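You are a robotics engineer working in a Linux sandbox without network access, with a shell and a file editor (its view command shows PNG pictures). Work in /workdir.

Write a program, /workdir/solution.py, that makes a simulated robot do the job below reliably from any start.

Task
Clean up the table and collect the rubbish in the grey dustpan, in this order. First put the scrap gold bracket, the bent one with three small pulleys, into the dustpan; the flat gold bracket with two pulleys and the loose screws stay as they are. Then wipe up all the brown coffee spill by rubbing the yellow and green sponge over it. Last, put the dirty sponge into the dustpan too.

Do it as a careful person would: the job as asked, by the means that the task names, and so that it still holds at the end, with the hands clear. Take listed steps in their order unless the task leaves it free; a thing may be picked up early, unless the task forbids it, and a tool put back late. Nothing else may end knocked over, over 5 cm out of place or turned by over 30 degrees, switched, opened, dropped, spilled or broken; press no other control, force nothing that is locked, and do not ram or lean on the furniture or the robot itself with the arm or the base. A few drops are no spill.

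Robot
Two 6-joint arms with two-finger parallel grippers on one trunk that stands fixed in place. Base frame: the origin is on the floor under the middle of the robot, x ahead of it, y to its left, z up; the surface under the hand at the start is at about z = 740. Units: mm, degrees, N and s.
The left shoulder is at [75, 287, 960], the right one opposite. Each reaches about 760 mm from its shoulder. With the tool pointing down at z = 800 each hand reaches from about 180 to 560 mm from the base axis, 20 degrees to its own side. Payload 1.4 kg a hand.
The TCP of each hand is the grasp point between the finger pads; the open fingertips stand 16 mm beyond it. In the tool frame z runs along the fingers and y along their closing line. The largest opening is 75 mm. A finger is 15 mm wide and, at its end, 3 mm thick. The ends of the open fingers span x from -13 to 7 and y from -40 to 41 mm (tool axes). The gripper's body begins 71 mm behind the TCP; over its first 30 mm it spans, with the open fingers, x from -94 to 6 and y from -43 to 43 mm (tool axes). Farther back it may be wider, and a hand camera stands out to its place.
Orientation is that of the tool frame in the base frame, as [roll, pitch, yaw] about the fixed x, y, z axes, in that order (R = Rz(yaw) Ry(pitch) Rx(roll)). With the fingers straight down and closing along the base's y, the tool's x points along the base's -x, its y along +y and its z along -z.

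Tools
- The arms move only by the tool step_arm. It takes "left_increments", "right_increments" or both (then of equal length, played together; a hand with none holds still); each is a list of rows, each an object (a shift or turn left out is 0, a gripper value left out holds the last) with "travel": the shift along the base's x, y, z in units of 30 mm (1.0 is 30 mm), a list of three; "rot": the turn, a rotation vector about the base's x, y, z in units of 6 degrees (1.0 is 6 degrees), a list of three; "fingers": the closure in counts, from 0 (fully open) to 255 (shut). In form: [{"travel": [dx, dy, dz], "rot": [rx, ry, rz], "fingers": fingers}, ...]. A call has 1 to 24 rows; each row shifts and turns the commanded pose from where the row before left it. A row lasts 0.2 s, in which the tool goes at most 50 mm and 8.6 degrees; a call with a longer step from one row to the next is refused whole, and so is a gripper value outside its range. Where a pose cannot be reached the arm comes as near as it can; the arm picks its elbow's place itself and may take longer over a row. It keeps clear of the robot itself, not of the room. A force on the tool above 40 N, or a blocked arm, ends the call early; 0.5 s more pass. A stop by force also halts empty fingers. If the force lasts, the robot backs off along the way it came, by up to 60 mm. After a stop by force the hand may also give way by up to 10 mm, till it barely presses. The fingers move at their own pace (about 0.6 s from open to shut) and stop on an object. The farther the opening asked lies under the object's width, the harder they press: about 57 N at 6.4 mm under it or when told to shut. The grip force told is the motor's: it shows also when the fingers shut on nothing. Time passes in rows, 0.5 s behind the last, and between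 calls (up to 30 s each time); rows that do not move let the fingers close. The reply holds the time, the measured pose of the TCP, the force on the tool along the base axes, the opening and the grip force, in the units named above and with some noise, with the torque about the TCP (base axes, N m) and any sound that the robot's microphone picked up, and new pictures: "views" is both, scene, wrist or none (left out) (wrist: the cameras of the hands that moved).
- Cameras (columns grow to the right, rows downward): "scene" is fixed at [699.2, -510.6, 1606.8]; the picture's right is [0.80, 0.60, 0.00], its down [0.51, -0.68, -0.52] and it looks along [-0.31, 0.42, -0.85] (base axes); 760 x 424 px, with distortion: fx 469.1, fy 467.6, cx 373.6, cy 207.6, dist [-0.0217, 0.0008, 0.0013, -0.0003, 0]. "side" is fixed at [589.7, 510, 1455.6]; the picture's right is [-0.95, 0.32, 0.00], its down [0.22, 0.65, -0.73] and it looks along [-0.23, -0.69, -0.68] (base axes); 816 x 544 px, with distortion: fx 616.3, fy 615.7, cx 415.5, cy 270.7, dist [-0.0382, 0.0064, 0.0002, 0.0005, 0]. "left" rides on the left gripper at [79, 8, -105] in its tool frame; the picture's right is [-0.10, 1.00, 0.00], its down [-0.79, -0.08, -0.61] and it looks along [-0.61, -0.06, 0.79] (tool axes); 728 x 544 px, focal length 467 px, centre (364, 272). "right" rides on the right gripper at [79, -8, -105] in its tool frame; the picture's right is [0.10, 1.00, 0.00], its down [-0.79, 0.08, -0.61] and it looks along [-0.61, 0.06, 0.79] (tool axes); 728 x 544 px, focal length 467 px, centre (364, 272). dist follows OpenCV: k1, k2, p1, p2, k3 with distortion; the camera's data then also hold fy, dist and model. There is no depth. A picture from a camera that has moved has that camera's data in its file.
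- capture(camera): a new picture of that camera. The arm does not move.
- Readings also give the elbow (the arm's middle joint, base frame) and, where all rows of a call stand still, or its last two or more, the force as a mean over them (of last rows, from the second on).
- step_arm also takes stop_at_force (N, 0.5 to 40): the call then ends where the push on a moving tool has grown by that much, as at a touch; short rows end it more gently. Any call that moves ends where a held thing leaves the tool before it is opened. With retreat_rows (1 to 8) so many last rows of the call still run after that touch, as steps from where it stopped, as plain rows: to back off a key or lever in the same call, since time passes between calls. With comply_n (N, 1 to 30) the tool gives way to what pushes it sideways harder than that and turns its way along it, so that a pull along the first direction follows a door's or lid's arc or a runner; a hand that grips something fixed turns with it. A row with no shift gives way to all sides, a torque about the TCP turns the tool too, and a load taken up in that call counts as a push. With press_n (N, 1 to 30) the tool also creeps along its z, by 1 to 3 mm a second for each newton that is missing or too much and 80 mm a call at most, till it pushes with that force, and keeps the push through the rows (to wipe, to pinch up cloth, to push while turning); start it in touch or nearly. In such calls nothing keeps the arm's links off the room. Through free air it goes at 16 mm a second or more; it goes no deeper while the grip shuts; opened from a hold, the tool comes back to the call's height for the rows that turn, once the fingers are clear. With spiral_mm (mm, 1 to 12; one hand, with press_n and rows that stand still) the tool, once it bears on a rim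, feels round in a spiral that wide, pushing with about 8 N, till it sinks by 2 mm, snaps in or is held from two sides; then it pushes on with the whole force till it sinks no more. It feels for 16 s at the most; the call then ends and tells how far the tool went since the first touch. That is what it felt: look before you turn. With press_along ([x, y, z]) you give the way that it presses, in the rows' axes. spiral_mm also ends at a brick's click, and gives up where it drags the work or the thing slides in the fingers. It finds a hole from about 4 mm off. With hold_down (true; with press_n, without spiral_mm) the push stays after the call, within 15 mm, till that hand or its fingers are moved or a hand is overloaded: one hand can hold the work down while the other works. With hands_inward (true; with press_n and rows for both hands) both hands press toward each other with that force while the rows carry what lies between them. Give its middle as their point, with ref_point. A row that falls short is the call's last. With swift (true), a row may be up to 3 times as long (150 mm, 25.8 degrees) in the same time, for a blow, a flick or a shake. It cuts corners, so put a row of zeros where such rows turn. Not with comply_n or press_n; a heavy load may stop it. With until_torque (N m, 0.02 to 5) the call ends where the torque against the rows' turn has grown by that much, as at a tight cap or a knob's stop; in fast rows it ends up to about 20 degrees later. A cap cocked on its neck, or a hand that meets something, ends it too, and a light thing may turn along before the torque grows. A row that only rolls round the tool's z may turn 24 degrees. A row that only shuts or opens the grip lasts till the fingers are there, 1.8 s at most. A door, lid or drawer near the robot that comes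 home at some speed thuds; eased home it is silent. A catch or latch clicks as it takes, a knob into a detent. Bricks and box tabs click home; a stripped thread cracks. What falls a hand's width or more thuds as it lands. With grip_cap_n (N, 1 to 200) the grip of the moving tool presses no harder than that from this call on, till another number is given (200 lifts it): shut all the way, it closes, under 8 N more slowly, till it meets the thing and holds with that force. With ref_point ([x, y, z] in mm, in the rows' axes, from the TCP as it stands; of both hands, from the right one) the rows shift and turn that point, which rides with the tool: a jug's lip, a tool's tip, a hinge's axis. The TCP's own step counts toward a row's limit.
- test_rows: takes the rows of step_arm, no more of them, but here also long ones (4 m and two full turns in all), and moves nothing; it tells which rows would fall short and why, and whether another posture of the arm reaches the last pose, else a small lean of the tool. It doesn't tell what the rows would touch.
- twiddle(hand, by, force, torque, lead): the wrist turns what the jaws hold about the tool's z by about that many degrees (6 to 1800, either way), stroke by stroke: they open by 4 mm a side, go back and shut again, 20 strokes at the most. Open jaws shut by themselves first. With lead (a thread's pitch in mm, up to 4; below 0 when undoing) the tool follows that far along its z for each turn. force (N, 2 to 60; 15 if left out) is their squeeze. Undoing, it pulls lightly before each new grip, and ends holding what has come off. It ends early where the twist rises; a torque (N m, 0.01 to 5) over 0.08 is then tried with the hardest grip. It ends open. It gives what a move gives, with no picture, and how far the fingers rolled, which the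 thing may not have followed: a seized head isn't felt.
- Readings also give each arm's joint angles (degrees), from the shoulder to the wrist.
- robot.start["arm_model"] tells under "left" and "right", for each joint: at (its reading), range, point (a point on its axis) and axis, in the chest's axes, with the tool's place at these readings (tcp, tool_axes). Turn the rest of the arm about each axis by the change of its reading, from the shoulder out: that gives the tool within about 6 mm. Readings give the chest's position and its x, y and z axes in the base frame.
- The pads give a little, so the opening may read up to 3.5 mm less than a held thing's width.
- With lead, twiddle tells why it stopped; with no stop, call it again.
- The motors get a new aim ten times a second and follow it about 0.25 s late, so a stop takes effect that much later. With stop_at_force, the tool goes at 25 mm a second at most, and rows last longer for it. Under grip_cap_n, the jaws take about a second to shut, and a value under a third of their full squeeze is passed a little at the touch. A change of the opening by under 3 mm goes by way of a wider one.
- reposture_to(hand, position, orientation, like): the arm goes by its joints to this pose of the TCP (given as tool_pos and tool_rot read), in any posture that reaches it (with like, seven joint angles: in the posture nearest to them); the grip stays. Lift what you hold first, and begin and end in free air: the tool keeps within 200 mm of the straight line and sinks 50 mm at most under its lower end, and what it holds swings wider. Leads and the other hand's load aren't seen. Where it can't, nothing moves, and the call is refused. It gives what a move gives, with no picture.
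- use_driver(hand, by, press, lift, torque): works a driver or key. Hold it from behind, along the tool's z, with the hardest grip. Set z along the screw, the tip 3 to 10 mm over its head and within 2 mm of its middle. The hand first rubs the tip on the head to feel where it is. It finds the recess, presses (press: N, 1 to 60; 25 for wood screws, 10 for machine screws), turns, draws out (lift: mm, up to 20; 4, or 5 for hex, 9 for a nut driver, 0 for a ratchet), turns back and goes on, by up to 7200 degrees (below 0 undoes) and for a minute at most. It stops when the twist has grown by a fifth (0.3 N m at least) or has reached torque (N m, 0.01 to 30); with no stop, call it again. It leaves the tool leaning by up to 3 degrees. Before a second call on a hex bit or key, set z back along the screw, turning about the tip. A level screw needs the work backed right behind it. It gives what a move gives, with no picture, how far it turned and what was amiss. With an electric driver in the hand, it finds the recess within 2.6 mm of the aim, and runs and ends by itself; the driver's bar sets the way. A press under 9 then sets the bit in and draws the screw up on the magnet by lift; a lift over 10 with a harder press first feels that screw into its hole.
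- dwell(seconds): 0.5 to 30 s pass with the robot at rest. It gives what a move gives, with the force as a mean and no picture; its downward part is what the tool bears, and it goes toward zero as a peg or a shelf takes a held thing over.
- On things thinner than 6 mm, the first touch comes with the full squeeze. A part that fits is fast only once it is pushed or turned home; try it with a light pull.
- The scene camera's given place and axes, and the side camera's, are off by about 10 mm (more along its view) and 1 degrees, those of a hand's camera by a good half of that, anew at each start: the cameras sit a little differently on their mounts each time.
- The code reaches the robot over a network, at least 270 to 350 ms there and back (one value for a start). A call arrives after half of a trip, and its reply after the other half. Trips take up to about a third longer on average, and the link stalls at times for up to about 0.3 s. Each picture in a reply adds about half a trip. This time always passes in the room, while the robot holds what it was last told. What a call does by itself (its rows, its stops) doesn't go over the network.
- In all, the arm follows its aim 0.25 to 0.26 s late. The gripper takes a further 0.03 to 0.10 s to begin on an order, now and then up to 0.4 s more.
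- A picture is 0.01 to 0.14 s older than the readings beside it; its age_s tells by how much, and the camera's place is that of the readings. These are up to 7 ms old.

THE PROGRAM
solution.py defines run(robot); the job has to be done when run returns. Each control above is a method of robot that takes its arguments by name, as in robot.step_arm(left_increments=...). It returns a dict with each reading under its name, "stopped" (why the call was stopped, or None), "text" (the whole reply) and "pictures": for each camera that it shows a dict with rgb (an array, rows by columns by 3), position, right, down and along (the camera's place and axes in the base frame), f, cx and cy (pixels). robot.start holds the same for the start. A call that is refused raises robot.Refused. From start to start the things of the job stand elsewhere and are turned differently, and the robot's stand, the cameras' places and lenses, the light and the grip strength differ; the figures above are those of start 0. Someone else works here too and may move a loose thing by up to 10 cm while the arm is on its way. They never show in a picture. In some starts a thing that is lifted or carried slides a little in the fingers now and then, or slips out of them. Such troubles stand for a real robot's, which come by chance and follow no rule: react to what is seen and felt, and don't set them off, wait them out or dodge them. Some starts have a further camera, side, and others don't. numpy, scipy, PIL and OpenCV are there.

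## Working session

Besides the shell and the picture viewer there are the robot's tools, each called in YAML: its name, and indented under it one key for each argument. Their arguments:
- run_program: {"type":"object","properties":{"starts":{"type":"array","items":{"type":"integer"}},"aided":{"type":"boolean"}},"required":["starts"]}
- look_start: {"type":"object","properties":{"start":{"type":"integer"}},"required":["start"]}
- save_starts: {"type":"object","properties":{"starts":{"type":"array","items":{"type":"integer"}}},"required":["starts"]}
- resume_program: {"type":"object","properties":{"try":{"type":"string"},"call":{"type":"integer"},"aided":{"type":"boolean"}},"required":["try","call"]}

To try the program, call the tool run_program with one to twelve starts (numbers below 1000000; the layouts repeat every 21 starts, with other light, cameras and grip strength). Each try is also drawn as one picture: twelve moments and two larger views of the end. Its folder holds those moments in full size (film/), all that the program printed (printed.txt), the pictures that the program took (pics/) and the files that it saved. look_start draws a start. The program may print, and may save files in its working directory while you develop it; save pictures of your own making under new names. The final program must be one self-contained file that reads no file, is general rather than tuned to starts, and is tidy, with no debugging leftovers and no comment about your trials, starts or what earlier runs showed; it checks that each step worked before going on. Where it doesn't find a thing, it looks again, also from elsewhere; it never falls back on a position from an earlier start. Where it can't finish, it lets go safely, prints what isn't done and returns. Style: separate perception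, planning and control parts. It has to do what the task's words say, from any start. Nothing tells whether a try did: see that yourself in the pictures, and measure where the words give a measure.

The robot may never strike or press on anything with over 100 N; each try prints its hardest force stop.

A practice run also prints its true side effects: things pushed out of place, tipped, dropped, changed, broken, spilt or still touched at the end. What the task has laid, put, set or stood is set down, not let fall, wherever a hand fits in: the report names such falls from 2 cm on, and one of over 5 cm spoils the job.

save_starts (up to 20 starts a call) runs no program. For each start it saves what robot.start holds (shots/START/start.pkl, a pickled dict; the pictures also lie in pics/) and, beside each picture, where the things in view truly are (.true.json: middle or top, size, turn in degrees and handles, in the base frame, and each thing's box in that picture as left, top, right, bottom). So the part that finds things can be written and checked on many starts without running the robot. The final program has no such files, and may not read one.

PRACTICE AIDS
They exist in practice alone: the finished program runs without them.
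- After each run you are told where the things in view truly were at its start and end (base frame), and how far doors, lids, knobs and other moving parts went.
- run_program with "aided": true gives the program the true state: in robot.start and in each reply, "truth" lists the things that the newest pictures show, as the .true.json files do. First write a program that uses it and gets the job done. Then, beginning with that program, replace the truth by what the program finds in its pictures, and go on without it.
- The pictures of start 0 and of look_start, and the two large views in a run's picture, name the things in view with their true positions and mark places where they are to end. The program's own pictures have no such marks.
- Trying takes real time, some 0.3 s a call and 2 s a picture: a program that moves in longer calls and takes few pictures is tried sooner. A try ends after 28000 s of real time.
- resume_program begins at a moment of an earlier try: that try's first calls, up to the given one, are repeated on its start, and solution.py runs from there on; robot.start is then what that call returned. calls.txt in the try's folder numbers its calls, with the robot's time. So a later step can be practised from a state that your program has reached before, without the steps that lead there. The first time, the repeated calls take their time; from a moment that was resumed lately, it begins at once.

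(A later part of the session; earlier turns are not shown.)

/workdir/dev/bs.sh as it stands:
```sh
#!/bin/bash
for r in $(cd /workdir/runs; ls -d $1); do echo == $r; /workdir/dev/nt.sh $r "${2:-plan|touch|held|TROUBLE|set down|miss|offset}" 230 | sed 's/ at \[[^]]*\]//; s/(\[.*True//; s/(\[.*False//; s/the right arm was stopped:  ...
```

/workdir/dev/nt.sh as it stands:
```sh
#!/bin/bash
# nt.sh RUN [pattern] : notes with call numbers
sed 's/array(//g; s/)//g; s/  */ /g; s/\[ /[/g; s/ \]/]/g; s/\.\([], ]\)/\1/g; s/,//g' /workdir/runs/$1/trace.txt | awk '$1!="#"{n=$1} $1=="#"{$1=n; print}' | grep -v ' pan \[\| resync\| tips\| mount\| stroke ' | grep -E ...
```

run_program:
  starts: [108,109,110,111,112,113,114,115,116,117,118,119]

```text
start 108: the program ran to its end; ended at 346 s after 204 calls; force stops 0; side effects: none; picture: runs/057_start108/film.png
truly, at the start (base frame, mm): three pulley bracket middle [626.0, -179.0, 753.0], turned -153.0 degrees; dustpan middle [395.0, -282.0, 772.0], turned -90.0 degrees; sponge middle [328.0, 75.0, 756.0]; sorting tray middle [578.0, -385.0, 750.0], turned -90.0 degrees; dial cord pulley middle [625.0, -170.0, 756.0], turned to -0.0 degrees (shut 0.0, open 360.0); dial cord pulley middle [570.0, 72.0, 749.0], turned to -0.0 degrees (shut 0.0, open 360.0); snapped dial cord middle [597.0, -96.0, 751.0]; dial cord pulley middle [632.0, -178.0, 747.0], turned to -0.0 degrees (shut 0.0, open 360.0); two pulley bracket middle [580.0, 60.0, 746.0], turned -90.0 degrees; dial pointer carriage middle [588.0, 29.0, 747.0], turned -86.0 degrees; dial cord pulley middle [599.0, 51.0, 749.0], turned to -0.0 degrees (shut 0.0, open 360.0); dial cord pulley middle [646.0, -171.0, 744.0], turned to 0.0 degrees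 (shut 0.0, open 360.0); dial cord spring middle [614.0, -77.0, 742.0], turned -19.0 degrees; 12.8 mm crowned washer middle [614.0, -54.0, 740.0], turned -56.0 degrees; 12.8 mm crowned washer middle [611.0, -2.0, 740.0], turned -73.0 degrees; snapped dial cord middle [650.0, -98.0, 748.0]
truly, at the end (base frame, mm): three pulley bracket middle [443.0, -329.0, 757.0], turned 143.0 degrees; dustpan middle [395.0, -282.0, 772.0], turned -90.0 degrees; sponge middle [356.0, -318.0, 760.0]; dial cord pulley middle [450.0, -325.0, 760.0], turned to 13.4 degrees (shut 0.0, open 360.0); dial cord pulley middle [447.0, -334.0, 751.0], turned to -0.1 degrees (shut 0.0, open 360.0); dial cord pulley middle [459.0, -344.0, 748.0], turned to -0.7 degrees (shut 0.0, open 360.0); parts scale tare button middle [364.0, 595.0, 759.0], slid to -0.0 (shut 0.0, open 2.0); cross screwdriver middle [555.0, 310.0, 755.0], turned -82.0 degrees; sorting tray middle [578.0, -385.0, 750.0], turned -90.0 degrees; pliers middle [622.0, 353.0, 748.0], turned 105.0 degrees; receiver power button middle [652.0, 405.0, 790.0], slid to -0.0 (shut 0.0, open 2.0); parts scale middle [450.0, 650.0, 749.0], turned -90.0 degrees; snapped dial cord middle [597.0, -96.0, 751.0]; receiver band knob middle [688.0, 296.0, 790.0], turned to 0.0 degrees (shut 0.0, open 120.0)
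truly, parts that move: dial cord pulley turns from 0 (shut) to 360 (open) degrees: -0 at the start, -0 to -0 on the way, -0 at the end; dial cord pulley turns from 0 (shut) to 360 (open) degrees: -0 at the start, -0 to -0 on the way, -0 at the end; dial cord pulley turns from 0 (shut) to 360 (open) degrees: -0 at the start, -0 to -0 on the way, -0 at the end; dial cord pulley turns from 0 (shut) to 360 (open) degrees: -0 at the start, -0 to -0 on the way, -0 at the end; dial cord pulley turns from 0 (shut) to 360 (open) degrees: 0 at the start, 0 to 0 on the way, 0 at the end; dial cord pulley turns from 0 (shut) to 360 (open) degrees: -0 at the start, -0 to 13.4 on the way, -0 at the end; parts scale tare button slides from 0 (shut) to 2 (open) mm: -0 at the start, -0 to -0 on the way, -0 at the end; receiver power button slides from 0 (shut) to 2 (open) mm: -0 at the start, -0 to -0 on the way, -0 at the end
Done: the bracket and the sponge lie in the dustpan and the coffee is wiped up.

start 109: the program ran to its end; ended at 351 s after 215 calls; force stops 0; side effects: none; picture: runs/057_start109/film.png
truly, at the start (base frame, mm): three pulley bracket middle [671.0, -167.0, 753.0], turned 95.0 degrees; dustpan middle [425.0, -386.0, 772.0], turned 91.0 degrees; sponge middle [406.0, 97.0, 756.0]; snapped dial cord middle [647.0, -96.0, 751.0]; sorting tray middle [628.0, -385.0, 750.0], turned -90.0 degrees; dial cord pulley middle [670.0, -173.0, 747.0], turned to -0.0 degrees (shut 0.0, open 360.0); dial cord pulley middle [671.0, -189.0, 744.0], turned to 0.0 degrees (shut 0.0, open 360.0); dial cord pulley middle [620.0, 72.0, 749.0], turned to -0.0 degrees (shut 0.0, open 360.0); dial cord pulley middle [680.0, -169.0, 756.0], turned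 to -0.0 degrees (shut 0.0, open 360.0); two pulley bracket middle [630.0, 60.0, 746.0], turned -90.0 degrees; 13 mm flat washer middle [623.0, -21.0, 740.0], turned -39.0 degrees; dial pointer carriage middle [638.0, 29.0, 747.0], turned -86.0 degrees; dial cord spring middle [664.0, -77.0, 742.0], turned -19.0 degrees
truly, at the end (base frame, mm): three pulley bracket middle [496.0, -339.0, 757.0], turned 101.0 degrees; dustpan middle [429.0, -386.0, 772.0], turned 90.0 degrees; sponge middle [411.0, -341.0, 760.0]; dial cord pulley middle [505.0, -341.0, 760.0], turned to -0.2 degrees (shut 0.0, open 360.0); dial cord pulley middle [498.0, -361.0, 748.0], turned to 0.2 degrees (shut 0.0, open 360.0); cross screwdriver middle [605.0, 310.0, 755.0], turned -82.0 degrees; sorting tray middle [628.0, -385.0, 750.0], turned -90.0 degrees
truly, parts that move: dial cord pulley turns from 0 (shut) to 360 (open) degrees: -0 at the start, -0 to -0 on the way, -0 at the end; dial cord pulley turns from 0 (shut) to 360 (open) degrees: 0 at the start, 0 to 0 on the way, 0 at the end; dial cord pulley turns from 0 (shut) to 360 (open) degrees: -0 at the start, -0 to -0 on the way, -0 at the end; dial cord pulley turns from 0 (shut) to 360 (open) degrees: -0 at the start, -0 to -0 on the way, -0 at the end; dial cord pulley turns from 0 (shut) to 360 (open) degrees: -0 at the start, -0 to -0 on the way, -0 at the end; dial cord pulley turns from 0 (shut) to 360 (open) degrees: -0 at the start, -0 to -0 on the way, -0 at the end; parts scale tare button slides from 0 (shut) to 2 (open) mm: -0 at the start, -0 to -0 on the way, -0 at the end; dial cord pulley turns from 0 (shut) to 360 (open) degrees: -0.3 at the start, -0.3 to -0.3 on the way, -0.3 at the end
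Done: the bracket and the sponge lie in the dustpan and the coffee is wiped up.

start 110: the program ran to its end; ended at 280 s after 161 calls; force stops 0; side effects: none; picture: runs/057_start110/film.png
truly, at the start (base frame, mm): three pulley bracket middle [639.0, -215.0, 753.0], turned 104.0 degrees; dustpan middle [395.0, -282.0, 772.0], turned -90.0 degrees; sponge middle [344.0, 88.0, 756.0]; 7 mm pan head screw middle [549.0, 3.0, 742.0], turned 179.0 degrees; dial cord pulley middle [570.0, 72.0, 749.0], turned to -0.0 degrees (shut 0.0, open 360.0); sorting tray middle [578.0, -385.0, 750.0], turned -90.0 degrees; two pulley bracket middle [580.0, 60.0, 746.0], turned -90.0 degrees; snapped dial cord middle [597.0, -96.0, 751.0]; 13 mm flat washer middle [573.0, -21.0, 740.0], turned -39.0 degrees; dial pointer carriage middle [588.0, 29.0, 747.0], turned -86.0 degrees; dial cord pulley middle [639.0, -221.0, 747.0], turned to -0.0 degrees (shut 0.0, open 360.0); dial cord pulley middle [599.0, 51.0, 749.0], turned to -0.0 degrees (shut 0.0, open 360.0); dial cord pulley middle [648.0, -216.0, 756.0], turned to -0.0 degrees (shut 0.0, open 360.0); dial cord pulley middle [643.0, -236.0, 744.0], turned to 0.0 degrees (shut 0.0, open 360.0); dial cord spring middle [614.0, -77.0, 742.0], turned -19.0 degrees; 12.8 mm crowned washer middle [611.0, -2.0, 740.0], turned -73.0 degrees
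truly, at the end (base frame, mm): three pulley bracket middle [325.0, -334.0, 757.0], turned -66.0 degrees; dustpan middle [398.0, -282.0, 772.0], turned -90.0 degrees; sponge middle [415.0, -333.0, 760.0]; dial cord pulley middle [316.0, -335.0, 760.0], turned to 0.0 degrees (shut 0.0, open 360.0); dial cord pulley middle [324.0, -328.0, 751.0], turned to 0.6 degrees (shut 0.0, open 360.0); dial cord pulley middle [318.0, -314.0, 748.0], turned to -0.0 degrees (shut 0.0, open 360.0); cross screwdriver middle [555.0, 310.0, 755.0], turned -82.0 degrees; parts scale tare button middle [364.0, 595.0, 759.0], slid to -0.0 (shut 0.0, open 2.0); sorting tray middle [578.0, -385.0, 750.0], turned -90.0 degrees; pliers middle [622.0, 353.0, 748.0], turned 105.0 degrees; parts scale middle [450.0, 650.0, 749.0], turned -90.0 degrees; receiver band knob middle [688.0, 296.0, 790.0], turned to 0.0 degrees (shut 0.0, open 120.0); dial cord pulley middle [570.0, 72.0, 749.0], turned to -0.0 degrees (shut 0.0, open 360.0); 6 mm pan head screw middle [596.0, -109.0, 742.0], turned -158.0 degrees; snapped dial cord middle [597.0, -96.0, 751.0]; 5 mm pan head screw middle [586.0, -87.0, 742.0], turned -81.0 degrees
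truly, parts that move: dial cord pulley turns from 0 (shut) to 360 (open) degrees: -0 at the start, -0 to -0 on the way, -0 at the end; dial cord pulley turns from 0 (shut) to 360 (open) degrees: -0 at the start, -0 to -0 on the way, -0 at the end; dial cord pulley turns from 0 (shut) to 360 (open) degrees: -0 at the start, -0 to -0 on the way, -0 at the end; dial cord pulley turns from 0 (shut) to 360 (open) degrees: -0 at the start, -0 to -0 on the way, -0 at the end; dial cord pulley turns from 0 (shut) to 360 (open) degrees: 0 at the start, 0 to 0 on the way, 0 at the end; dial cord pulley turns from 0 (shut) to 360 (open) degrees: -0 at the start, -0 to -0 on the way, -0 at the end; parts scale tare button slides from 0 (shut) to 2 (open) mm: -0 at the start, -0 to -0 on the way, -0 at the end; receiver band knob turns from 0 (shut) to 120 (open) degrees: 0 at the start, 0 to 0 on the way, 0 at the end
Done: the bracket and the sponge lie in the dustpan and the coffee is wiped up.

start 111: the program ran to its end; ended at 328 s after 201 calls; force stops 0; side effects: none; picture: runs/057_start111/film.png
truly, at the start (base frame, mm): three pulley bracket middle [610.0, -187.0, 753.0], turned 60.0 degrees; dustpan middle [395.0, -282.0, 772.0], turned -90.0 degrees; sponge middle [354.0, 248.0, 756.0]; dial cord pulley middle [570.0, 72.0, 749.0], turned to -0.0 degrees (shut 0.0, open 360.0); two pulley bracket middle [580.0, 60.0, 746.0], turned -90.0 degrees; dial pointer carriage middle [588.0, 29.0, 747.0], turned -86.0 degrees; dial cord pulley middle [599.0, 51.0, 749.0], turned to -0.0 degrees (shut 0.0, open 360.0); dial cord pulley middle [598.0, -205.0, 744.0], turned to 0.0 degrees (shut 0.0, open 360.0); 12.8 mm crowned washer middle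 [611.0, -2.0, 740.0], turned -73.0 degrees; dial cord pulley middle [606.0, -191.0, 747.0], turned to -0.0 degrees (shut 0.0, open 360.0); dial cord pulley middle [616.0, -194.0, 756.0], turned to -0.0 degrees (shut 0.0, open 360.0); snapped dial cord middle [597.0, -96.0, 751.0]; 12.8 mm crowned washer middle [614.0, -54.0, 740.0], turned -56.0 degrees
truly, at the end (base frame, mm): three pulley bracket middle [324.0, -402.0, 757.0], turned 45.0 degrees; dustpan middle [390.0, -369.0, 772.0], turned -87.0 degrees; sponge middle [428.0, -404.0, 760.0]; dial cord pulley middle [328.0, -409.0, 760.0], turned to 47.1 degrees (shut 0.0, open 360.0); dial cord pulley middle [319.0, -405.0, 751.0], turned to 0.2 degrees (shut 0.0, open 360.0); dial cord pulley middle [308.0, -416.0, 748.0], turned to -0.2 degrees (shut 0.0, open 360.0); cross screwdriver middle [555.0, 310.0, 755.0], turned -82.0 degrees; parts scale tare button middle [364.0, 595.0, 759.0], slid to -0.0 (shut 0.0, open 2.0); sorting tray middle [578.0, -385.0, 750.0], turned -90.0 degrees; pliers middle [622.0, 353.0, 748.0], turned 105.0 degrees; receiver power button middle [652.0, 405.0, 790.0], slid to -0.0 (shut 0.0, open 2.0); parts scale middle [450.0, 650.0, 749.0], turned -90.0 degrees; receiver band knob middle [688.0, 296.0, 790.0], turned to 0.0 degrees (shut 0.0, open 120.0); dial cord pulley middle [570.0, 72.0, 749.0], turned to -0.0 degrees (shut 0.0, open 360.0); 6 mm pan head screw middle [596.0, -109.0, 742.0], turned -158.0 degrees; snapped dial cord middle [597.0, -96.0, 751.0]
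truly, parts that move: dial cord pulley turns from 0 (shut) to 360 (open) degrees: -0 at the start, -0 to -0 on the way, -0 at the end; dial cord pulley turns from 0 (shut) to 360 (open) degrees: -0 at the start, -0 to -0 on the way, -0 at the end; dial cord pulley turns from 0 (shut) to 360 (open) degrees: 0 at the start, 0 to 0 on the way, 0 at the end; dial cord pulley turns from 0 (shut) to 360 (open) degrees: -0 at the start, -0 to -0 on the way, -0 at the end; dial cord pulley turns from 0 (shut) to 360 (open) degrees: -0 at the start, -0 to -0 on the way, -0 at the end; dial cord pulley turns from 0 (shut) to 360 (open) degrees: -0 at the start, -0 to -0 on the way, -0 at the end; parts scale tare button slides from 0 (shut) to 2 (open) mm: -0 at the start, -0 to -0 on the way, -0 at the end; receiver power button slides from 0 (shut) to 2 (open) mm: -0 at the start, -0 to -0 on the way, -0 at the end
Done: the bracket and the sponge lie in the dustpan and the coffee is wiped up.

start 112: the program ran to its end; ended at 363 s after 204 calls; force stops 0; side effects: none; picture: runs/057_start112/film.png
truly, at the start (base frame, mm): three pulley bracket middle [573.0, -140.0, 753.0], turned 130.0 degrees; dustpan middle [395.0, -232.0, 772.0], turned -90.0 degrees; sponge middle [343.0, 256.0, 756.0]; 8 mm pan head screw middle [556.0, 53.0, 746.0], turned 52.0 degrees; 12.2 mm crowned washer middle [557.0, 52.0, 743.0], turned -19.0 degrees; dial cord pulley middle [570.0, 122.0, 749.0], turned to -0.0 degrees (shut 0.0, open 360.0); 13 mm flat washer middle [573.0, 29.0, 740.0], turned -39.0 degrees; two pulley bracket middle [580.0, 110.0, 746.0], turned -90.0 degrees; dial pointer carriage middle [588.0, 79.0, 747.0], turned -86.0 degrees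; dial cord pulley middle [600.0, 101.0, 749.0], turned to -0.0 degrees (shut 0.0, open 360.0); pulled tuning knob middle [580.0, -600.0, 749.0], turned -90.0 degrees; snapped dial cord middle [597.0, -46.0, 751.0]; 12.8 mm crowned washer middle [611.0, 48.0, 740.0], turned -73.0 degrees; sorting tray middle [578.0, -335.0, 750.0], turned -90.0 degrees; pulled tone knob middle [565.0, -655.0, 749.0], turned -10.0 degrees; 12.8 mm crowned washer middle [614.0, -4.0, 740.0], turned -56.0 degrees
truly, at the end (base frame, mm): three pulley bracket middle [325.0, -273.0, 757.0], turned -65.0 degrees; dustpan middle [397.0, -231.0, 772.0], turned -90.0 degrees; sponge middle [422.0, -271.0, 760.0]; dial cord pulley middle [316.0, -273.0, 760.0], turned to -0.5 degrees (shut 0.0, open 360.0); dial cord pulley middle [324.0, -267.0, 751.0], turned to 0.3 degrees (shut 0.0, open 360.0); dial cord pulley middle [317.0, -252.0, 748.0], turned to -6.5 degrees (shut 0.0, open 360.0); cross screwdriver middle [555.0, 360.0, 755.0], turned -82.0 degrees; sorting tray middle [578.0, -335.0, 750.0], turned -90.0 degrees; parts scale tare button middle [364.0, 645.0, 759.0], slid to -0.0 (shut 0.0, open 2.0); pliers middle [622.0, 403.0, 748.0], turned 105.0 degrees; dial cord pulley middle [570.0, 122.0, 749.0], turned to -0.0 degrees (shut 0.0, open 360.0); receiver power button middle [652.0, 455.0, 790.0], slid to -0.0 (shut 0.0, open 2.0); two pulley bracket middle [580.0, 110.0, 746.0], turned -90.0 degrees; receiver band knob middle [688.0, 346.0, 790.0], turned to 0.0 degrees (shut 0.0, open 120.0); 5 mm pan head screw middle [554.0, 59.0, 742.0], turned -162.0 degrees; 7 mm pan head screw middle [549.0, 53.0, 742.0], turned 179.0 degrees
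truly, parts that move: dial cord pulley turns from 0 (shut) to 360 (open) degrees: -0 at the start, -0 to -0 on the way, -0 at the end; dial cord pulley turns from 0 (shut) to 360 (open) degrees: -0 at the start, -0 to -0 on the way, -0 at the end; dial cord pulley turns from 0 (shut) to 360 (open) degrees: -0 at the start, -0 to -0 on the way, -0 at the end; dial cord pulley turns from 0 (shut) to 360 (open) degrees: 0 at the start, 0 to 0 on the way, 0 at the end; dial cord pulley turns from 0 (shut) to 360 (open) degrees: -0 at the start, -0.5 to -0 on the way, -0.5 at the end; parts scale tare button slides from 0 (shut) to 2 (open) mm: -0 at the start, -0 to -0 on the way, -0 at the end; receiver power button slides from 0 (shut) to 2 (open) mm: -0 at the start, -0 to -0 on the way, -0 at the end; receiver band knob turns from 0 (shut) to 120 (open) degrees: 0 at the start, 0 to 0 on the way, 0 at the end
Done: the bracket and the sponge lie in the dustpan and the coffee is wiped up.

start 113: the program ran to its end; ended at 363 s after 219 calls; force stops 0; side effects: dial cord long was pushed out of place; picture: runs/057_start113/film.png
truly, at the start (base frame, mm): three pulley bracket middle [677.0, -112.0, 753.0], turned -44.0 degrees; dustpan middle [445.0, -232.0, 772.0], turned -90.0 degrees; sponge middle [432.0, 188.0, 756.0]; dial cord pulley middle [620.0, 122.0, 749.0], turned to -0.0 degrees (shut 0.0, open 360.0); two pulley bracket middle [629.0, 110.0, 746.0], turned -90.0 degrees; sorting tray middle [628.0, -335.0, 750.0], turned -90.0 degrees; dial pointer carriage middle [638.0, 79.0, 747.0], turned -86.0 degrees; 13 mm flat washer middle [623.0, 29.0, 740.0], turned -39.0 degrees; dial cord pulley middle [649.0, 101.0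, 749.0], turned to -0.0 degrees (shut 0.0, open 360.0); dial cord pulley middle [669.0, -116.0, 756.0], turned to 0.0 degrees (shut 0.0, open 360.0); dial cord pulley middle [663.0, -96.0, 744.0], turned to 1.7 degrees (shut 0.0, open 360.0); snapped dial cord middle [647.0, -46.0, 751.0]; dial cord pulley middle [674.0, -107.0, 747.0], turned to -0.0 degrees (shut 0.0, open 360.0); 12.8 mm crowned washer middle [661.0, 48.0, 740.0], turned -73.0 degrees
truly, at the end (base frame, mm): three pulley bracket middle [500.0, -272.0, 757.0], turned 62.0 degrees; dustpan middle [451.0, -233.0, 772.0], turned -90.0 degrees; sponge middle [407.0, -281.0, 760.0]; dial cord pulley middle [488.0, -290.0, 748.0], turned to 59.2 degrees (shut 0.0, open 360.0); dial cord pulley middle [506.0, -278.0, 760.0], turned to -61.6 degrees (shut 0.0, open 360.0); cross screwdriver middle [605.0, 360.0, 755.0], turned -82.0 degrees; parts scale tare button middle [414.0, 645.0, 759.0], slid to -0.0 (shut 0.0, open 2.0); sorting tray middle [628.0, -335.0, 750.0], turned -90.0 degrees; pliers middle [672.0, 403.0, 748.0], turned 105.0 degrees
truly, parts that move: dial cord pulley turns from 0 (shut) to 360 (open) degrees: -0 at the start, -0 to -0 on the way, -0 at the end; dial cord pulley turns from 0 (shut) to 360 (open) degrees: -0 at the start, -0 to -0 on the way, -0 at the end; dial cord pulley turns from 0 (shut) to 360 (open) degrees: 0 at the start, 0 to 0 on the way, 0 at the end; dial cord pulley turns from 0 (shut) to 360 (open) degrees: 1.7 at the start, 1.7 to 1.7 on the way, 1.7 at the end; dial cord pulley turns from 0 (shut) to 360 (open) degrees: -0 at the start, -0 to -0 on the way, -0 at the end; dial cord pulley turns from 0 (shut) to 360 (open) degrees: -0 at the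 start, -0 to -0 on the way, -0 at the end; parts scale tare button slides from 0 (shut) to 2 (open) mm: -0 at the start, -0 to -0 on the way, -0 at the end; dial cord pulley turns from 0 (shut) to 360 (open) degrees: -73.6 at the start, -73.6 to -73.6 on the way, -73.6 at the end
Done: the bracket and the sponge lie in the dustpan and the coffee is wiped up.

start 114: the program ran to its end; ended at 342 s after 203 calls; force stops 0; side effects: none; picture: runs/057_start114/film.png
truly, at the start (base frame, mm): three pulley bracket middle [590.0, -138.0, 753.0], turned -112.0 degrees; dustpan middle [434.0, -361.0, 772.0], turned 89.0 degrees; sponge middle [504.0, 225.0, 756.0]; dial cord pulley middle [583.0, -132.0, 756.0], turned to -0.0 degrees (shut 0.0, open 360.0); dial cord pulley middle [593.0, -133.0, 747.0], turned to -0.0 degrees (shut 0.0, open 360.0); dial cord pulley middle [600.0, -119.0, 744.0], turned to 0.0 degrees (shut 0.0, open 360.0); sorting tray middle [628.0, -385.0, 750.0], turned -90.0 degrees; snapped dial cord middle [647.0, -96.0, 751.0]; dial cord pulley middle [620.0, 72.0, 749.0], turned to -0.0 degrees (shut 0.0, open 360.0); 13 mm flat washer middle [623.0, -21.0, 740.0], turned -39.0 degrees; two pulley bracket middle [630.0, 60.0, 746.0], turned -90.0 degrees; dial cord spring middle [664.0, -77.0, 742.0], turned -19.0 degrees
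truly, at the end (base frame, mm): three pulley bracket middle [376.0, -315.0, 757.0], turned 131.0 degrees; dustpan middle [434.0, -361.0, 772.0], turned 89.0 degrees; sponge middle [461.0, -314.0, 760.0]; dial cord pulley middle [384.0, -312.0, 760.0], turned to 43.7 degrees (shut 0.0, open 360.0); dial cord pulley middle [379.0, -320.0, 751.0], turned to 0.0 degrees (shut 0.0, open 360.0); dial cord pulley middle [389.0, -332.0, 748.0], turned to 0.0 degrees (shut 0.0, open 360.0); parts scale tare button middle [414.0, 595.0, 759.0], slid to -0.0 (shut 0.0, open 2.0); cross screwdriver middle [605.0, 310.0, 755.0], turned -82.0 degrees; sorting tray middle [628.0, -385.0, 750.0], turned -90.0 degrees; parts scale middle [500.0, 650.0, 749.0], turned -90.0 degrees; pliers middle [672.0, 353.0, 748.0], turned 105.0 degrees
truly, parts that move: dial cord pulley turns from 0 (shut) to 360 (open) degrees: -0 at the start, -0 to -0 on the way, -0 at the end; dial cord pulley turns from 0 (shut) to 360 (open) degrees: -0 at the start, -0 to -0 on the way, -0 at the end; dial cord pulley turns from 0 (shut) to 360 (open) degrees: 0 at the start, 0 to 0 on the way, 0 at the end; dial cord pulley turns from 0 (shut) to 360 (open) degrees: -0 at the start, -0 to -0 on the way, -0 at the end; dial cord pulley turns from 0 (shut) to 360 (open) degrees: -0 at the start, -0 to -0 on the way, -0 at the end; dial cord pulley turns from 0 (shut) to 360 (open) degrees: -0 at the start, -0 to -0 on the way, -0 at the end; parts scale tare button slides from 0 (shut) to 2 (open) mm: -0 at the start, -0 to -0 on the way, -0 at the end; dial cord pulley turns from 0 (shut) to 360 (open) degrees: -3.4 at the start, -3.4 to -3.4 on the way, -3.4 at the end
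Done: the bracket and the sponge lie in the dustpan and the coffee is wiped up.

start 115: the program ran to its end; ended at 352 s after 218 calls; force stops 0; side effects: none; picture: runs/057_start115/film.png
truly, at the start (base frame, mm): three pulley bracket middle [643.0, -216.0, 753.0], turned 153.0 degrees; dustpan middle [426.0, -273.0, 772.0], turned 91.0 degrees; sponge middle [466.0, 157.0, 756.0]; dial cord pulley middle [620.0, 72.0, 749.0], turned to -0.0 degrees (shut 0.0, open 360.0); dial cord pulley middle [649.0, -210.0, 756.0], turned to -0.0 degrees (shut 0.0, open 360.0); two pulley bracket middle [630.0, 60.0, 746.0], turned -90.0 degrees; dial cord pulley middle [648.0, -220.0, 747.0], turned to -0.0 degrees (shut 0.0, open 360.0); snapped dial cord middle [647.0, -96.0, 751.0]; 13 mm flat washer middle [623.0, -21.0, 740.0], turned -39.0 degrees; dial pointer carriage middle [638.0, 29.0, 747.0], turned -86.0 degrees
truly, at the end (base frame, mm): three pulley bracket middle [368.0, -234.0, 757.0], turned 150.0 degrees; dustpan middle [437.0, -271.0, 772.0], turned 90.0 degrees; sponge middle [464.0, -230.0, 760.0]; dial cord pulley middle [375.0, -228.0, 760.0], turned to 4.2 degrees (shut 0.0, open 360.0); dial cord pulley middle [372.0, -238.0, 751.0], turned to -0.3 degrees (shut 0.0, open 360.0); dial cord pulley middle [386.0, -246.0, 748.0], turned to 0.1 degrees (shut 0.0, open 360.0); parts scale tare button middle [414.0, 595.0, 759.0], slid to -0.0 (shut 0.0, open 2.0); cross screwdriver middle [605.0, 310.0, 755.0], turned -82.0 degrees; sorting tray middle [628.0, -385.0, 750.0], turned -90.0 degrees; parts scale middle [500.0, 650.0, 749.0], turned -90.0 degrees
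truly, parts that move: dial cord pulley turns from 0 (shut) to 360 (open) degrees: -0 at the start, -0 to -0 on the way, -0 at the end; dial cord pulley turns from 0 (shut) to 360 (open) degrees: -0 at the start, -0 to -0 on the way, -0 at the end; dial cord pulley turns from 0 (shut) to 360 (open) degrees: -0 at the start, -0 to -0 on the way, -0 at the end; dial cord pulley turns from 0 (shut) to 360 (open) degrees: -0 at the start, -0 to -0 on the way, -0 at the end; dial cord pulley turns from 0 (shut) to 360 (open) degrees: -0 at the start, -0 to -0 on the way, -0 at the end; parts scale tare button slides from 0 (shut) to 2 (open) mm: -0 at the start, -0 to -0 on the way, -0 at the end; dial cord pulley turns from 0 (shut) to 360 (open) degrees: 0 at the start, 0 to 0 on the way, 0 at the end; dial cord pulley turns from 0 (shut) to 360 (open) degrees: 0 at the start, 0 to 4.1 on the way, 4.1 at the end
Done: the bracket and the sponge lie in the dustpan and the coffee is wiped up.

start 116: the program ran to its end; ended at 334 s after 202 calls; force stops 0; side effects: none; picture: runs/057_start116/film.png
truly, at the start (base frame, mm): three pulley bracket middle [538.0, -91.0, 753.0], turned -156.0 degrees; dustpan middle [373.0, -377.0, 772.0], turned 83.0 degrees; sponge middle [406.0, 307.0, 756.0]; dial cord pulley middle [570.0, 122.0, 749.0], turned to -0.0 degrees (shut 0.0, open 360.0); 7 mm pan head screw middle [549.0, 53.0, 742.0], turned 179.0 degrees; 7 mm pan head screw middle [542.0, 27.0, 742.0], turned -39.0 degrees; two pulley bracket middle [579.0, 110.0, 746.0], turned -90.0 degrees; dial pointer carriage middle [588.0, 79.0, 747.0], turned -86.0 degrees; dial cord pulley middle [599.0, 101.0, 749.0], turned to -0.0 degrees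 (shut 0.0, open 360.0); 13 mm flat washer middle [573.0, 29.0, 740.0], turned -39.0 degrees; dial cord pulley middle [537.0, -82.0, 756.0], turned to -0.0 degrees (shut 0.0, open 360.0); 12.8 mm crowned washer middle [611.0, 48.0, 740.0], turned -73.0 degrees; cross screwdriver middle [555.0, 360.0, 755.0], turned -82.0 degrees; dial cord pulley middle [558.0, -84.0, 744.0], turned to 0.0 degrees (shut 0.0, open 360.0); snapped dial cord middle [597.0, -46.0, 751.0]; 12.8 mm crowned washer middle [614.0, -4.0, 740.0], turned -56.0 degrees
truly, at the end (base frame, mm): three pulley bracket middle [327.0, -338.0, 757.0], turned 174.0 degrees; dustpan middle [373.0, -377.0, 772.0], turned 83.0 degrees; sponge middle [427.0, -345.0, 760.0]; dial cord pulley middle [330.0, -331.0, 760.0], turned to 53.7 degrees (shut 0.0, open 360.0); dial cord pulley middle [332.0, -340.0, 751.0], turned to 0.0 degrees (shut 0.0, open 360.0); dial cord pulley middle [348.0, -342.0, 748.0], turned to -0.2 degrees (shut 0.0, open 360.0); cross screwdriver middle [555.0, 360.0, 755.0], turned -82.0 degrees; sorting tray middle [578.0, -335.0, 750.0], turned -90.0 degrees; parts scale tare button middle [364.0, 645.0, 759.0], slid to -0.0 (shut 0.0, open 2.0); pliers middle [622.0, 403.0, 748.0], turned 105.0 degrees; dial cord pulley middle [570.0, 122.0, 749.0], turned to -0.0 degrees (shut 0.0, open 360.0); two pulley bracket middle [579.0, 110.0, 746.0], turned -90.0 degrees; receiver band knob middle [688.0, 346.0, 790.0], turned to 0.0 degrees (shut 0.0, open 120.0); 5 mm pan head screw middle [554.0, 59.0, 742.0], turned -162.0 degrees; 7 mm pan head screw middle [549.0, 53.0, 742.0], turned 179.0 degrees; dial cord pulley middle [599.0, 101.0, 749.0], turned to -0.0 degrees (shut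 0.0, open 360.0)
truly, parts that move: dial cord pulley turns from 0 (shut) to 360 (open) degrees: -0 at the start, -0 to -0 on the way, -0 at the end; dial cord pulley turns from 0 (shut) to 360 (open) degrees: -0 at the start, -0 to -0 on the way, -0 at the end; dial cord pulley turns from 0 (shut) to 360 (open) degrees: -0 at the start, -0 to -0 on the way, -0 at the end; dial cord pulley turns from 0 (shut) to 360 (open) degrees: 0 at the start, 0 to 0 on the way, 0 at the end; dial cord pulley turns from 0 (shut) to 360 (open) degrees: -0 at the start, -0 to -0 on the way, -0 at the end; parts scale tare button slides from 0 (shut) to 2 (open) mm: -0 at the start, -0 to -0 on the way, -0 at the end; receiver band knob turns from 0 (shut) to 120 (open) degrees: 0 at the start, 0 to 0 on the way, 0 at the end; dial cord pulley turns from 0 (shut) to 360 (open) degrees: -0 at the start, -0 to -0 on the way, -0 at the end
Done: the bracket and the sponge lie in the dustpan and the coffee is wiped up.

start 117: the program ran to its end; ended at 327 s after 201 calls; force stops 0; side effects: none; picture: runs/057_start117/film.png
truly, at the start (base frame, mm): three pulley bracket middle [613.0, -81.0, 753.0], turned -81.0 degrees; dustpan middle [409.0, -422.0, 772.0], turned 89.0 degrees; sponge middle [468.0, 269.0, 756.0]; dial cord pulley middle [604.0, -79.0, 756.0], turned to -0.0 degrees (shut 0.0, open 360.0); 8 mm pan head screw middle [606.0, 103.0, 746.0], turned 52.0 degrees; dial cord pulley middle [620.0, 172.0, 749.0], turned to -0.0 degrees (shut 0.0, open 360.0); dial cord pulley middle [611.0, -60.0, 744.0], turned to 0.0 degrees (shut 0.0, open 360.0); two pulley bracket middle [630.0, 160.0, 746.0], turned -90.0 degrees; 13 mm flat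 washer middle [623.0, 79.0, 740.0], turned -39.0 degrees; dial pointer carriage middle [638.0, 129.0, 747.0], turned -86.0 degrees; dial cord pulley middle [650.0, 151.0, 749.0], turned to -0.0 degrees (shut 0.0, open 360.0); split washer middle [629.0, 34.0, 740.0], turned -28.0 degrees; 6 mm pan head screw middle [658.0, 108.0, 742.0], turned -10.0 degrees; 6 mm pan head screw middle [653.0, 73.0, 742.0], turned 88.0 degrees; sorting tray middle [628.0, -285.0, 750.0], turned -90.0 degrees; 7 mm pan head screw middle [650.0, 44.0, 742.0], turned -25.0 degrees
truly, at the end (base frame, mm): three pulley bracket middle [357.0, -372.0, 757.0], turned 109.0 degrees; dustpan middle [409.0, -422.0, 772.0], turned 89.0 degrees; sponge middle [447.0, -374.0, 760.0]; dial cord pulley middle [366.0, -373.0, 760.0], turned to -0.3 degrees (shut 0.0, open 360.0); dial cord pulley middle [358.0, -378.0, 751.0], turned to 0.0 degrees (shut 0.0, open 360.0); dial cord pulley middle [363.0, -393.0, 748.0], turned to 1.0 degrees (shut 0.0, open 360.0); cross screwdriver middle [605.0, 410.0, 755.0], turned -82.0 degrees; sorting tray middle [628.0, -285.0, 750.0], turned -90.0 degrees; dial cord pulley middle [620.0, 172.0, 749.0], turned to -0.0 degrees (shut 0.0, open 360.0); parts scale tare button middle [414.0, 695.0, 759.0], slid to -0.0 (shut 0.0, open 2.0); two pulley bracket middle [630.0, 160.0, 746.0], turned -90.0 degrees
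truly, parts that move: dial cord pulley turns from 0 (shut) to 360 (open) degrees: -0 at the start, -0 to -0 on the way, -0 at the end; dial cord pulley turns from 0 (shut) to 360 (open) degrees: -0 at the start, -0 to -0 on the way, -0 at the end; dial cord pulley turns from 0 (shut) to 360 (open) degrees: 0 at the start, 0 to 0 on the way, 0 at the end; dial cord pulley turns from 0 (shut) to 360 (open) degrees: -0 at the start, -0 to -0 on the way, -0 at the end; dial cord pulley turns from 0 (shut) to 360 (open) degrees: -0 at the start, -0 to -0 on the way, -0 at the end; parts scale tare button slides from 0 (shut) to 2 (open) mm: -0 at the start, -0 to -0 on the way, -0 at the end; dial cord pulley turns from 0 (shut) to 360 (open) degrees: -0 at the start, -0 to -0 on the way, -0 at the end; dial cord pulley turns from 0 (shut) to 360 (open) degrees: -0.3 at the start, -0.3 to -0.3 on the way, -0.3 at the end
Done: the bracket and the sponge lie in the dustpan and the coffee is wiped up.

start 118: the program ran to its end; ended at 332 s after 200 calls; force stops 0; side effects: none; picture: runs/057_start118/film.png
truly, at the start (base frame, mm): three pulley bracket middle [604.0, -140.0, 753.0], turned 94.0 degrees; dustpan middle [445.0, -232.0, 772.0], turned -90.0 degrees; sponge middle [428.0, 301.0, 756.0]; dial cord pulley middle [603.0, -146.0, 747.0], turned to -0.0 degrees (shut 0.0, open 360.0); dial cord pulley middle [604.0, -162.0, 744.0], turned to 0.0 degrees (shut 0.0, open 360.0); dial cord pulley middle [613.0, -142.0, 756.0], turned to -0.0 degrees (shut 0.0, open 360.0); dial cord pulley middle [620.0, 122.0, 749.0], turned to -0.0 degrees (shut 0.0, open 360.0); two pulley bracket middle [629.0, 110.0, 746.0], turned -90.0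 degrees; snapped dial cord middle [647.0, -46.0, 751.0]; dial pointer carriage middle [638.0, 79.0, 747.0], turned -86.0 degrees
truly, at the end (base frame, mm): three pulley bracket middle [361.0, -352.0, 757.0], turned -63.0 degrees; dustpan middle [424.0, -312.0, 772.0], turned -85.0 degrees; sponge middle [450.0, -342.0, 760.0]; dial cord pulley middle [352.0, -353.0, 760.0], turned to -0.1 degrees (shut 0.0, open 360.0); dial cord pulley middle [359.0, -346.0, 751.0], turned to 0.3 degrees (shut 0.0, open 360.0); dial cord pulley middle [352.0, -332.0, 748.0], turned to 0.1 degrees (shut 0.0, open 360.0); cross screwdriver middle [605.0, 360.0, 755.0], turned -82.0 degrees; parts scale tare button middle [414.0, 645.0, 759.0], slid to -0.0 (shut 0.0, open 2.0); sorting tray middle [628.0, -335.0, 750.0], turned -90.0 degrees
truly, parts that move: dial cord pulley turns from 0 (shut) to 360 (open) degrees: -0 at the start, -0 to -0 on the way, -0 at the end; dial cord pulley turns from 0 (shut) to 360 (open) degrees: 0 at the start, 0 to 0 on the way, 0 at the end; dial cord pulley turns from 0 (shut) to 360 (open) degrees: -0 at the start, -0 to -0 on the way, -0 at the end; dial cord pulley turns from 0 (shut) to 360 (open) degrees: -0 at the start, -0 to -0 on the way, -0 at the end; dial cord pulley turns from 0 (shut) to 360 (open) degrees: -0 at the start, -0 to -0 on the way, -0 at the end; dial cord pulley turns from 0 (shut) to 360 (open) degrees: -0 at the start, -0.1 to -0 on the way, -0.1 at the end; parts scale tare button slides from 0 (shut) to 2 (open) mm: -0 at the start, -0 to -0 on the way, -0 at the end; dial cord pulley turns from 0 (shut) to 360 (open) degrees: -0.2 at the start, -0.2 to -0.2 on the way, -0.2 at the end
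Done: the bracket and the sponge lie in the dustpan and the coffee is wiped up.

start 119: the program ran to its end; ended at 539 s after 336 calls; force stops 0; side effects: none; picture: runs/057_start119/film.png
truly, at the start (base frame, mm): three pulley bracket middle [614.0, -187.0, 753.0], turned -80.0 degrees; dustpan middle [445.0, -282.0, 772.0], turned -90.0 degrees; sponge middle [467.0, 212.0, 756.0]; dial cord pulley middle [605.0, -186.0, 756.0], turned to -0.0 degrees (shut 0.0, open 360.0); dial cord pulley middle [612.0, -166.0, 744.0], turned to 0.0 degrees (shut 0.0, open 360.0); sorting tray middle [628.0, -385.0, 750.0], turned -90.0 degrees; dial cord pulley middle [620.0, 72.0, 749.0], turned to -0.0 degrees (shut 0.0, open 360.0); snapped dial cord middle [647.0, -96.0, 751.0]; two pulley bracket middle [630.0, 60.0, 746.0], turned -90.0 degrees
truly, at the end (base frame, mm): three pulley bracket middle [476.0, -308.0, 757.0], turned -59.0 degrees; dustpan middle [440.0, -261.0, 772.0], turned -91.0 degrees; sponge middle [395.0, -308.0, 760.0]; dial cord pulley middle [468.0, -309.0, 760.0], turned to 4.9 degrees (shut 0.0, open 360.0); dial cord pulley middle [467.0, -288.0, 748.0], turned to 1.3 degrees (shut 0.0, open 360.0); dial cord pulley middle [475.0, -302.0, 751.0], turned to -0.3 degrees (shut 0.0, open 360.0); parts scale tare button middle [414.0, 595.0, 759.0], slid to -0.0 (shut 0.0, open 2.0); cross screwdriver middle [605.0, 310.0, 755.0], turned -82.0 degrees; sorting tray middle [628.0, -385.0, 750.0], turned -90.0 degrees; parts scale middle [500.0, 650.0, 749.0], turned -90.0 degrees
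truly, parts that move: dial cord pulley turns from 0 (shut) to 360 (open) degrees: -0 at the start, -0 to -0 on the way, -0 at the end; dial cord pulley turns from 0 (shut) to 360 (open) degrees: 0 at the start, 0 to 0 on the way, 0 at the end; dial cord pulley turns from 0 (shut) to 360 (open) degrees: -0 at the start, -0 to -0 on the way, -0 at the end; dial cord pulley turns from 0 (shut) to 360 (open) degrees: -0 at the start, -0 to -0 on the way, -0 at the end; dial cord pulley turns from 0 (shut) to 360 (open) degrees: -0 at the start, -0 to 4.9 on the way, 4.9 at the end; parts scale tare button slides from 0 (shut) to 2 (open) mm: -0 at the start, -0 to -0 on the way, -0 at the end; dial cord pulley turns from 0 (shut) to 360 (open) degrees: -0 at the start, -0 to -0 on the way, -0 at the end; dial cord pulley turns from 0 (shut) to 360 (open) degrees: 4.9 at the start, 4.9 to 4.9 on the way, 4.9 at the end
Done: the bracket and the sponge lie in the dustpan and the coffee is wiped up.
```

```bash
cd /workdir/dev; mkdir -p bak/v057; cp p?.py bak/v057/; cp ../solution.py bak/v057/final.py; ls ../runs/057_start113/pics | grep png | tr '\n' ' '; python - <<'E'
import glob,re
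for r in sorted(glob.glob('/workdir/runs/*')):
    s=int(r.split('start')[1])
    if s%21==8: print(r.split('/')[-1], end=' ')
E
cat mm.py z.py
```

```text
000_left.png 000_right.png 000_scene.png 000_side.png 001_side.png 002_side.png 006_left.png 008_left.png 011_left.png 014_left.png 018_right.png 021_right.png 023_right.png 026_right.png 029_side.png 030_scene.png 031_side.png 032_scene.png 033_side.png 036_right.png 037_side.png 041_right.png 054_right.png 058_right.png 071_right.png 076_right.png 079_right.png 080_side.png 098_right.png 102_right.png 105_side.png 107_right.png 108_side.png 109_scene.png 112_left.png 114_side.png 118_left.png 131_left.png 137_left.png 139_left.png 175_left.png 176_side.png 179_right.png 182_left.png 199_side.png 202_right.png 203_side.png 207_right.png 219_right.png 226_right.png 228_right.png 229_side.png 251_side.png 253_right.png 005_start8 012_start8 016_start8 018_start8 019_start8 021_start29 029_start71 032_start29 032_start8 044_start29 044_start50 044_start71 049_start92 052_start1016 057_start113 import sys,glob,cv2,os
from mont import mont
fs=[f for p in sys.argv[3:] for f in sorted(glob.glob('/workdir/runs/'+p))]
mont([cv2.resize(cv2.imread(f)[...,::-1],(728,544) if 'plan' not in f else None,fx=728/928,fy=728/928) for f in fs],int(sys.argv[1]),'/workdir/dev/pics/a.png',float(sys.argv[2]),[f.split('_start')[1][:-4] for f in fs])
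import sys,cv2,numpy as np
out=[]
for a in sys.argv[2:]:
    f,x,y,r=a.split(':'); x,y,r=int(x),int(y),int(r)
    im=cv2.imread('/workdir/runs/'+f); im=cv2.copyMakeBorder(im,r,r,r,r,cv2.BORDER_CONSTANT)
    out.append(cv2.resize(im[y:y+2*r,x:x+2*r],(520,520),interpolation=cv2.INTER_CUBIC))
n=int(sys.argv[1])
while len(out)%n: out.append(out[0]*0)
cv2.imwrite('pics/a.png',np.vstack([np.hstack(out[i:i+n]) for i in range(0,len(out),n)]))
```

```bash
cd /workdir/dev; python mm.py 3 0.72 057_start113/pics/{036,041,054,058,071,076,079,098,107}_right.png
```

```text
(no output)
```

View /workdir/dev/pics/a.png

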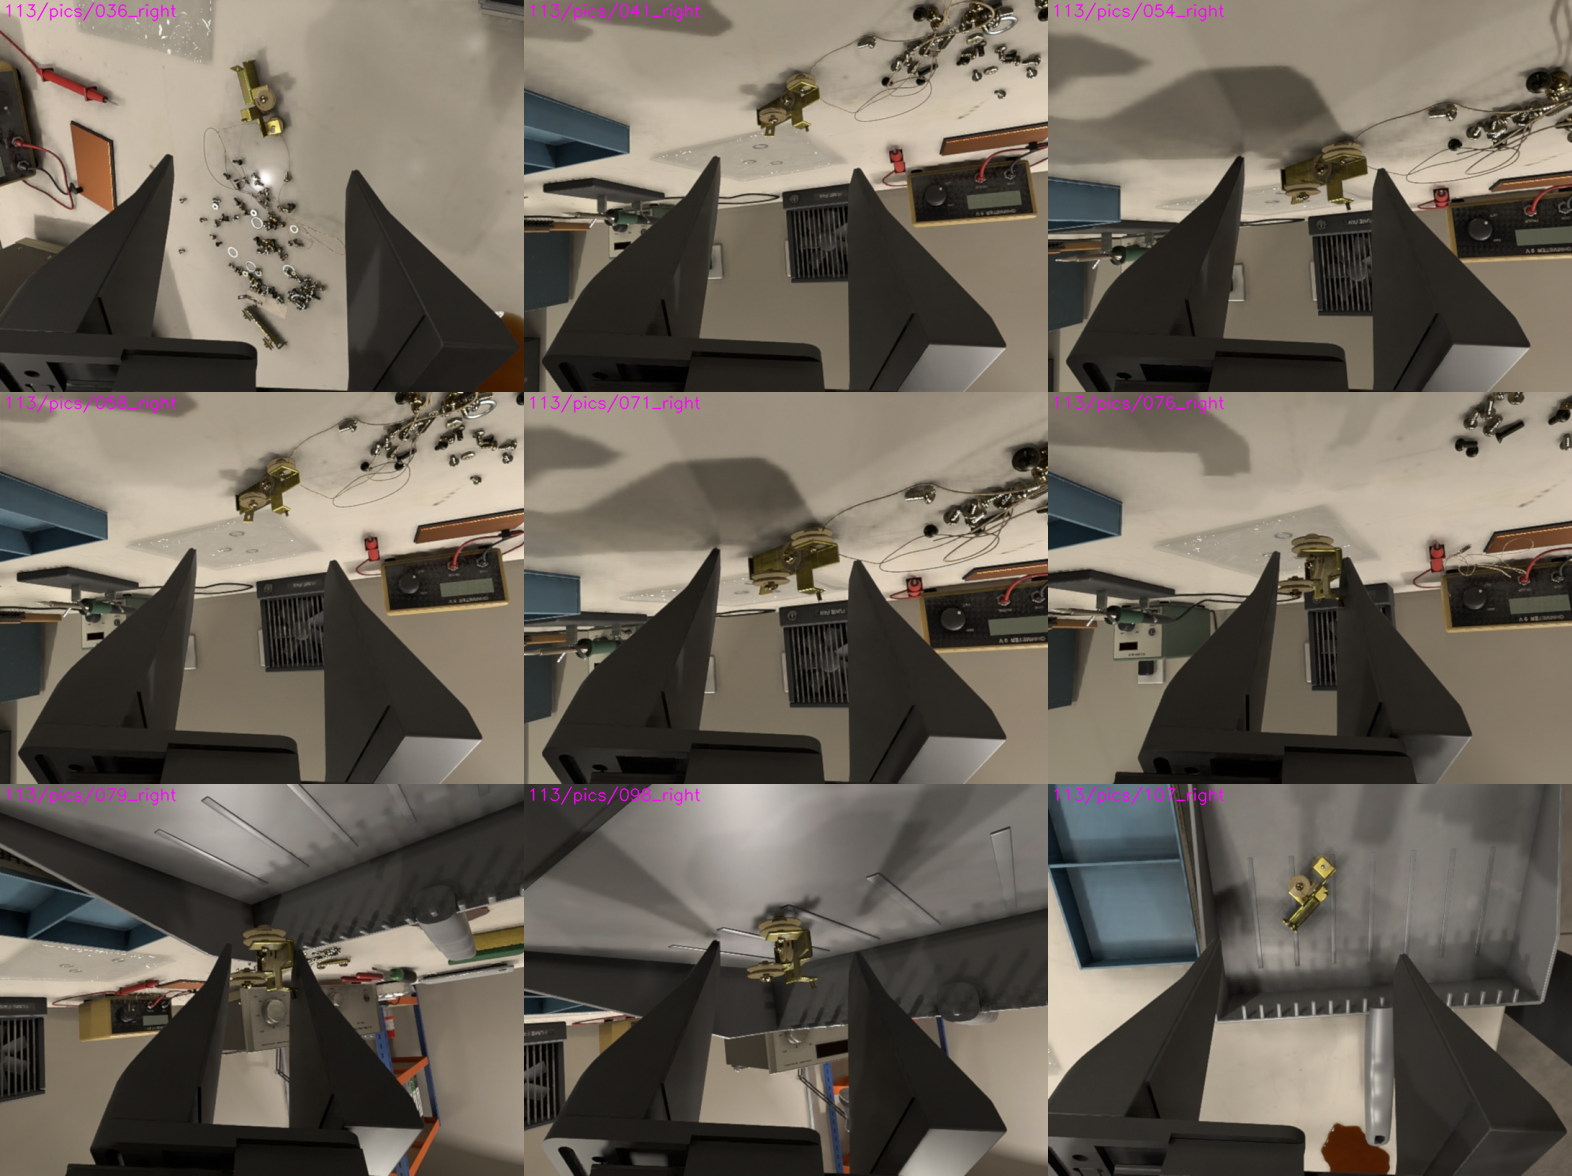

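```bash
cd /workdir/dev; for r in 044_start29 044_start50 044_start71 049_start92 052_start1016; do ./bs.sh $r 'plan right bracket|touch|bracket held|TROUBLE|miss' | cut -c1-520; done; ls ../runs/057_start113/film; python z.py 3 057_start113/pics/036_right.png:355:170:110 057_start113/pics/071_right.png:430:210:140 057_start113/pics/076_right.png:590:220:130 057_start113/pics/037_side.png:420:230:130 057_start113/pics/108_side.png:420:230:130 057_start113/pics/109_scene.png:520:200:110
```

```text
== 044_start29
29 plan right open 40.0 cost 47.39 posture [10.6 35.2 4.5 -75.2] zxy [-61.4 35 -6] slack 12.35|41 touch 5.29 -2.99|42 miss [-5.3 0.5 0]|54 touch 3.05 -1.17|55 miss [-0.4 -1.8 0]|
== 044_start50
29 plan right open 40.0 cost 47.53 posture [10.3 35.2 4.7 -74.9] zxy [-61.3 35 -6] slack 12.27|42 touch 4.4 -1.87|43 miss [-6.4 -0.3 0]|54 touch 3.13 -0.6|55 miss [1.6 -1.8 0]|59 held 0.24 w 8.6 in hand [18.2 -12.8 4.3] thought [22 -0 11.5]|59 plan right open 40.0 cost 6.33 posture [-7.7 37.1 6.7 -72.6] zxy [-75.9 37.1 -6.6] slack 130.06|61 held 0.27 w 8.6 in hand [21.1 -10 1.6] thought [22 -0 11.5]|
== 044_start71
29 plan right open 40.0 cost 57.6 posture [12.2 36.7 -2.4 -76.7] zxy [-61.5 35 -12] slack 14.24|41 touch 4.8 -2.16|42 miss [-1.4 -4.8 0]|
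== 049_start92
29 plan right open 56.0 cost 50.9 posture [20.6 42.6 -22.5 -44.7] zxy [-26.4 16 -45] slack 29.51|41 touch 4.57 -0.93|42 miss [-1.2 -7.7 0]|46 held 0.32 w 28.7|46 plan right open 56.0 cost 9.48 posture [-8.9 39.3 31.1 9.3] zxy [18.9 17 -46.2] slack 83.26|48 held 0.37 w 28.7|83 touch 2.01 0.0|84 miss [-1.3 -0.8 0]|100 rub touch 0.55|164 touch -1.3 2.16|165 miss [-1.1 0.7 0]|
== 052_start1016
29 plan right open 56.0 cost 49.49 posture [21.7 38.3 -26.8 -40.9] zxy [-25.4 8 -45] slack 13.54|41 touch 4.49 -1.9|42 miss [1.1 -5.7 0]|46 held 0.28 w 28.5|46 plan right open 56.0 cost 7.22 posture [-7.7 23.5 41.5 44.7] zxy [49.7 8.7 -46] slack 100.42|48 held 0.31 w 28.5|87 touch 2.07 0.0|88 miss [2.6 0.9 0]|104 rub touch 0.23|162 touch -0.86 2.08|163 miss [-1.3 -1.3 0]|
00_0s.png
01_24s.png
02_46s.png
03_64s.png
04_82s.png
05_107s.png
06_129s.png
07_164s.png
08_197s.png
09_248s.png
10_297s.png
11_363s.png
```

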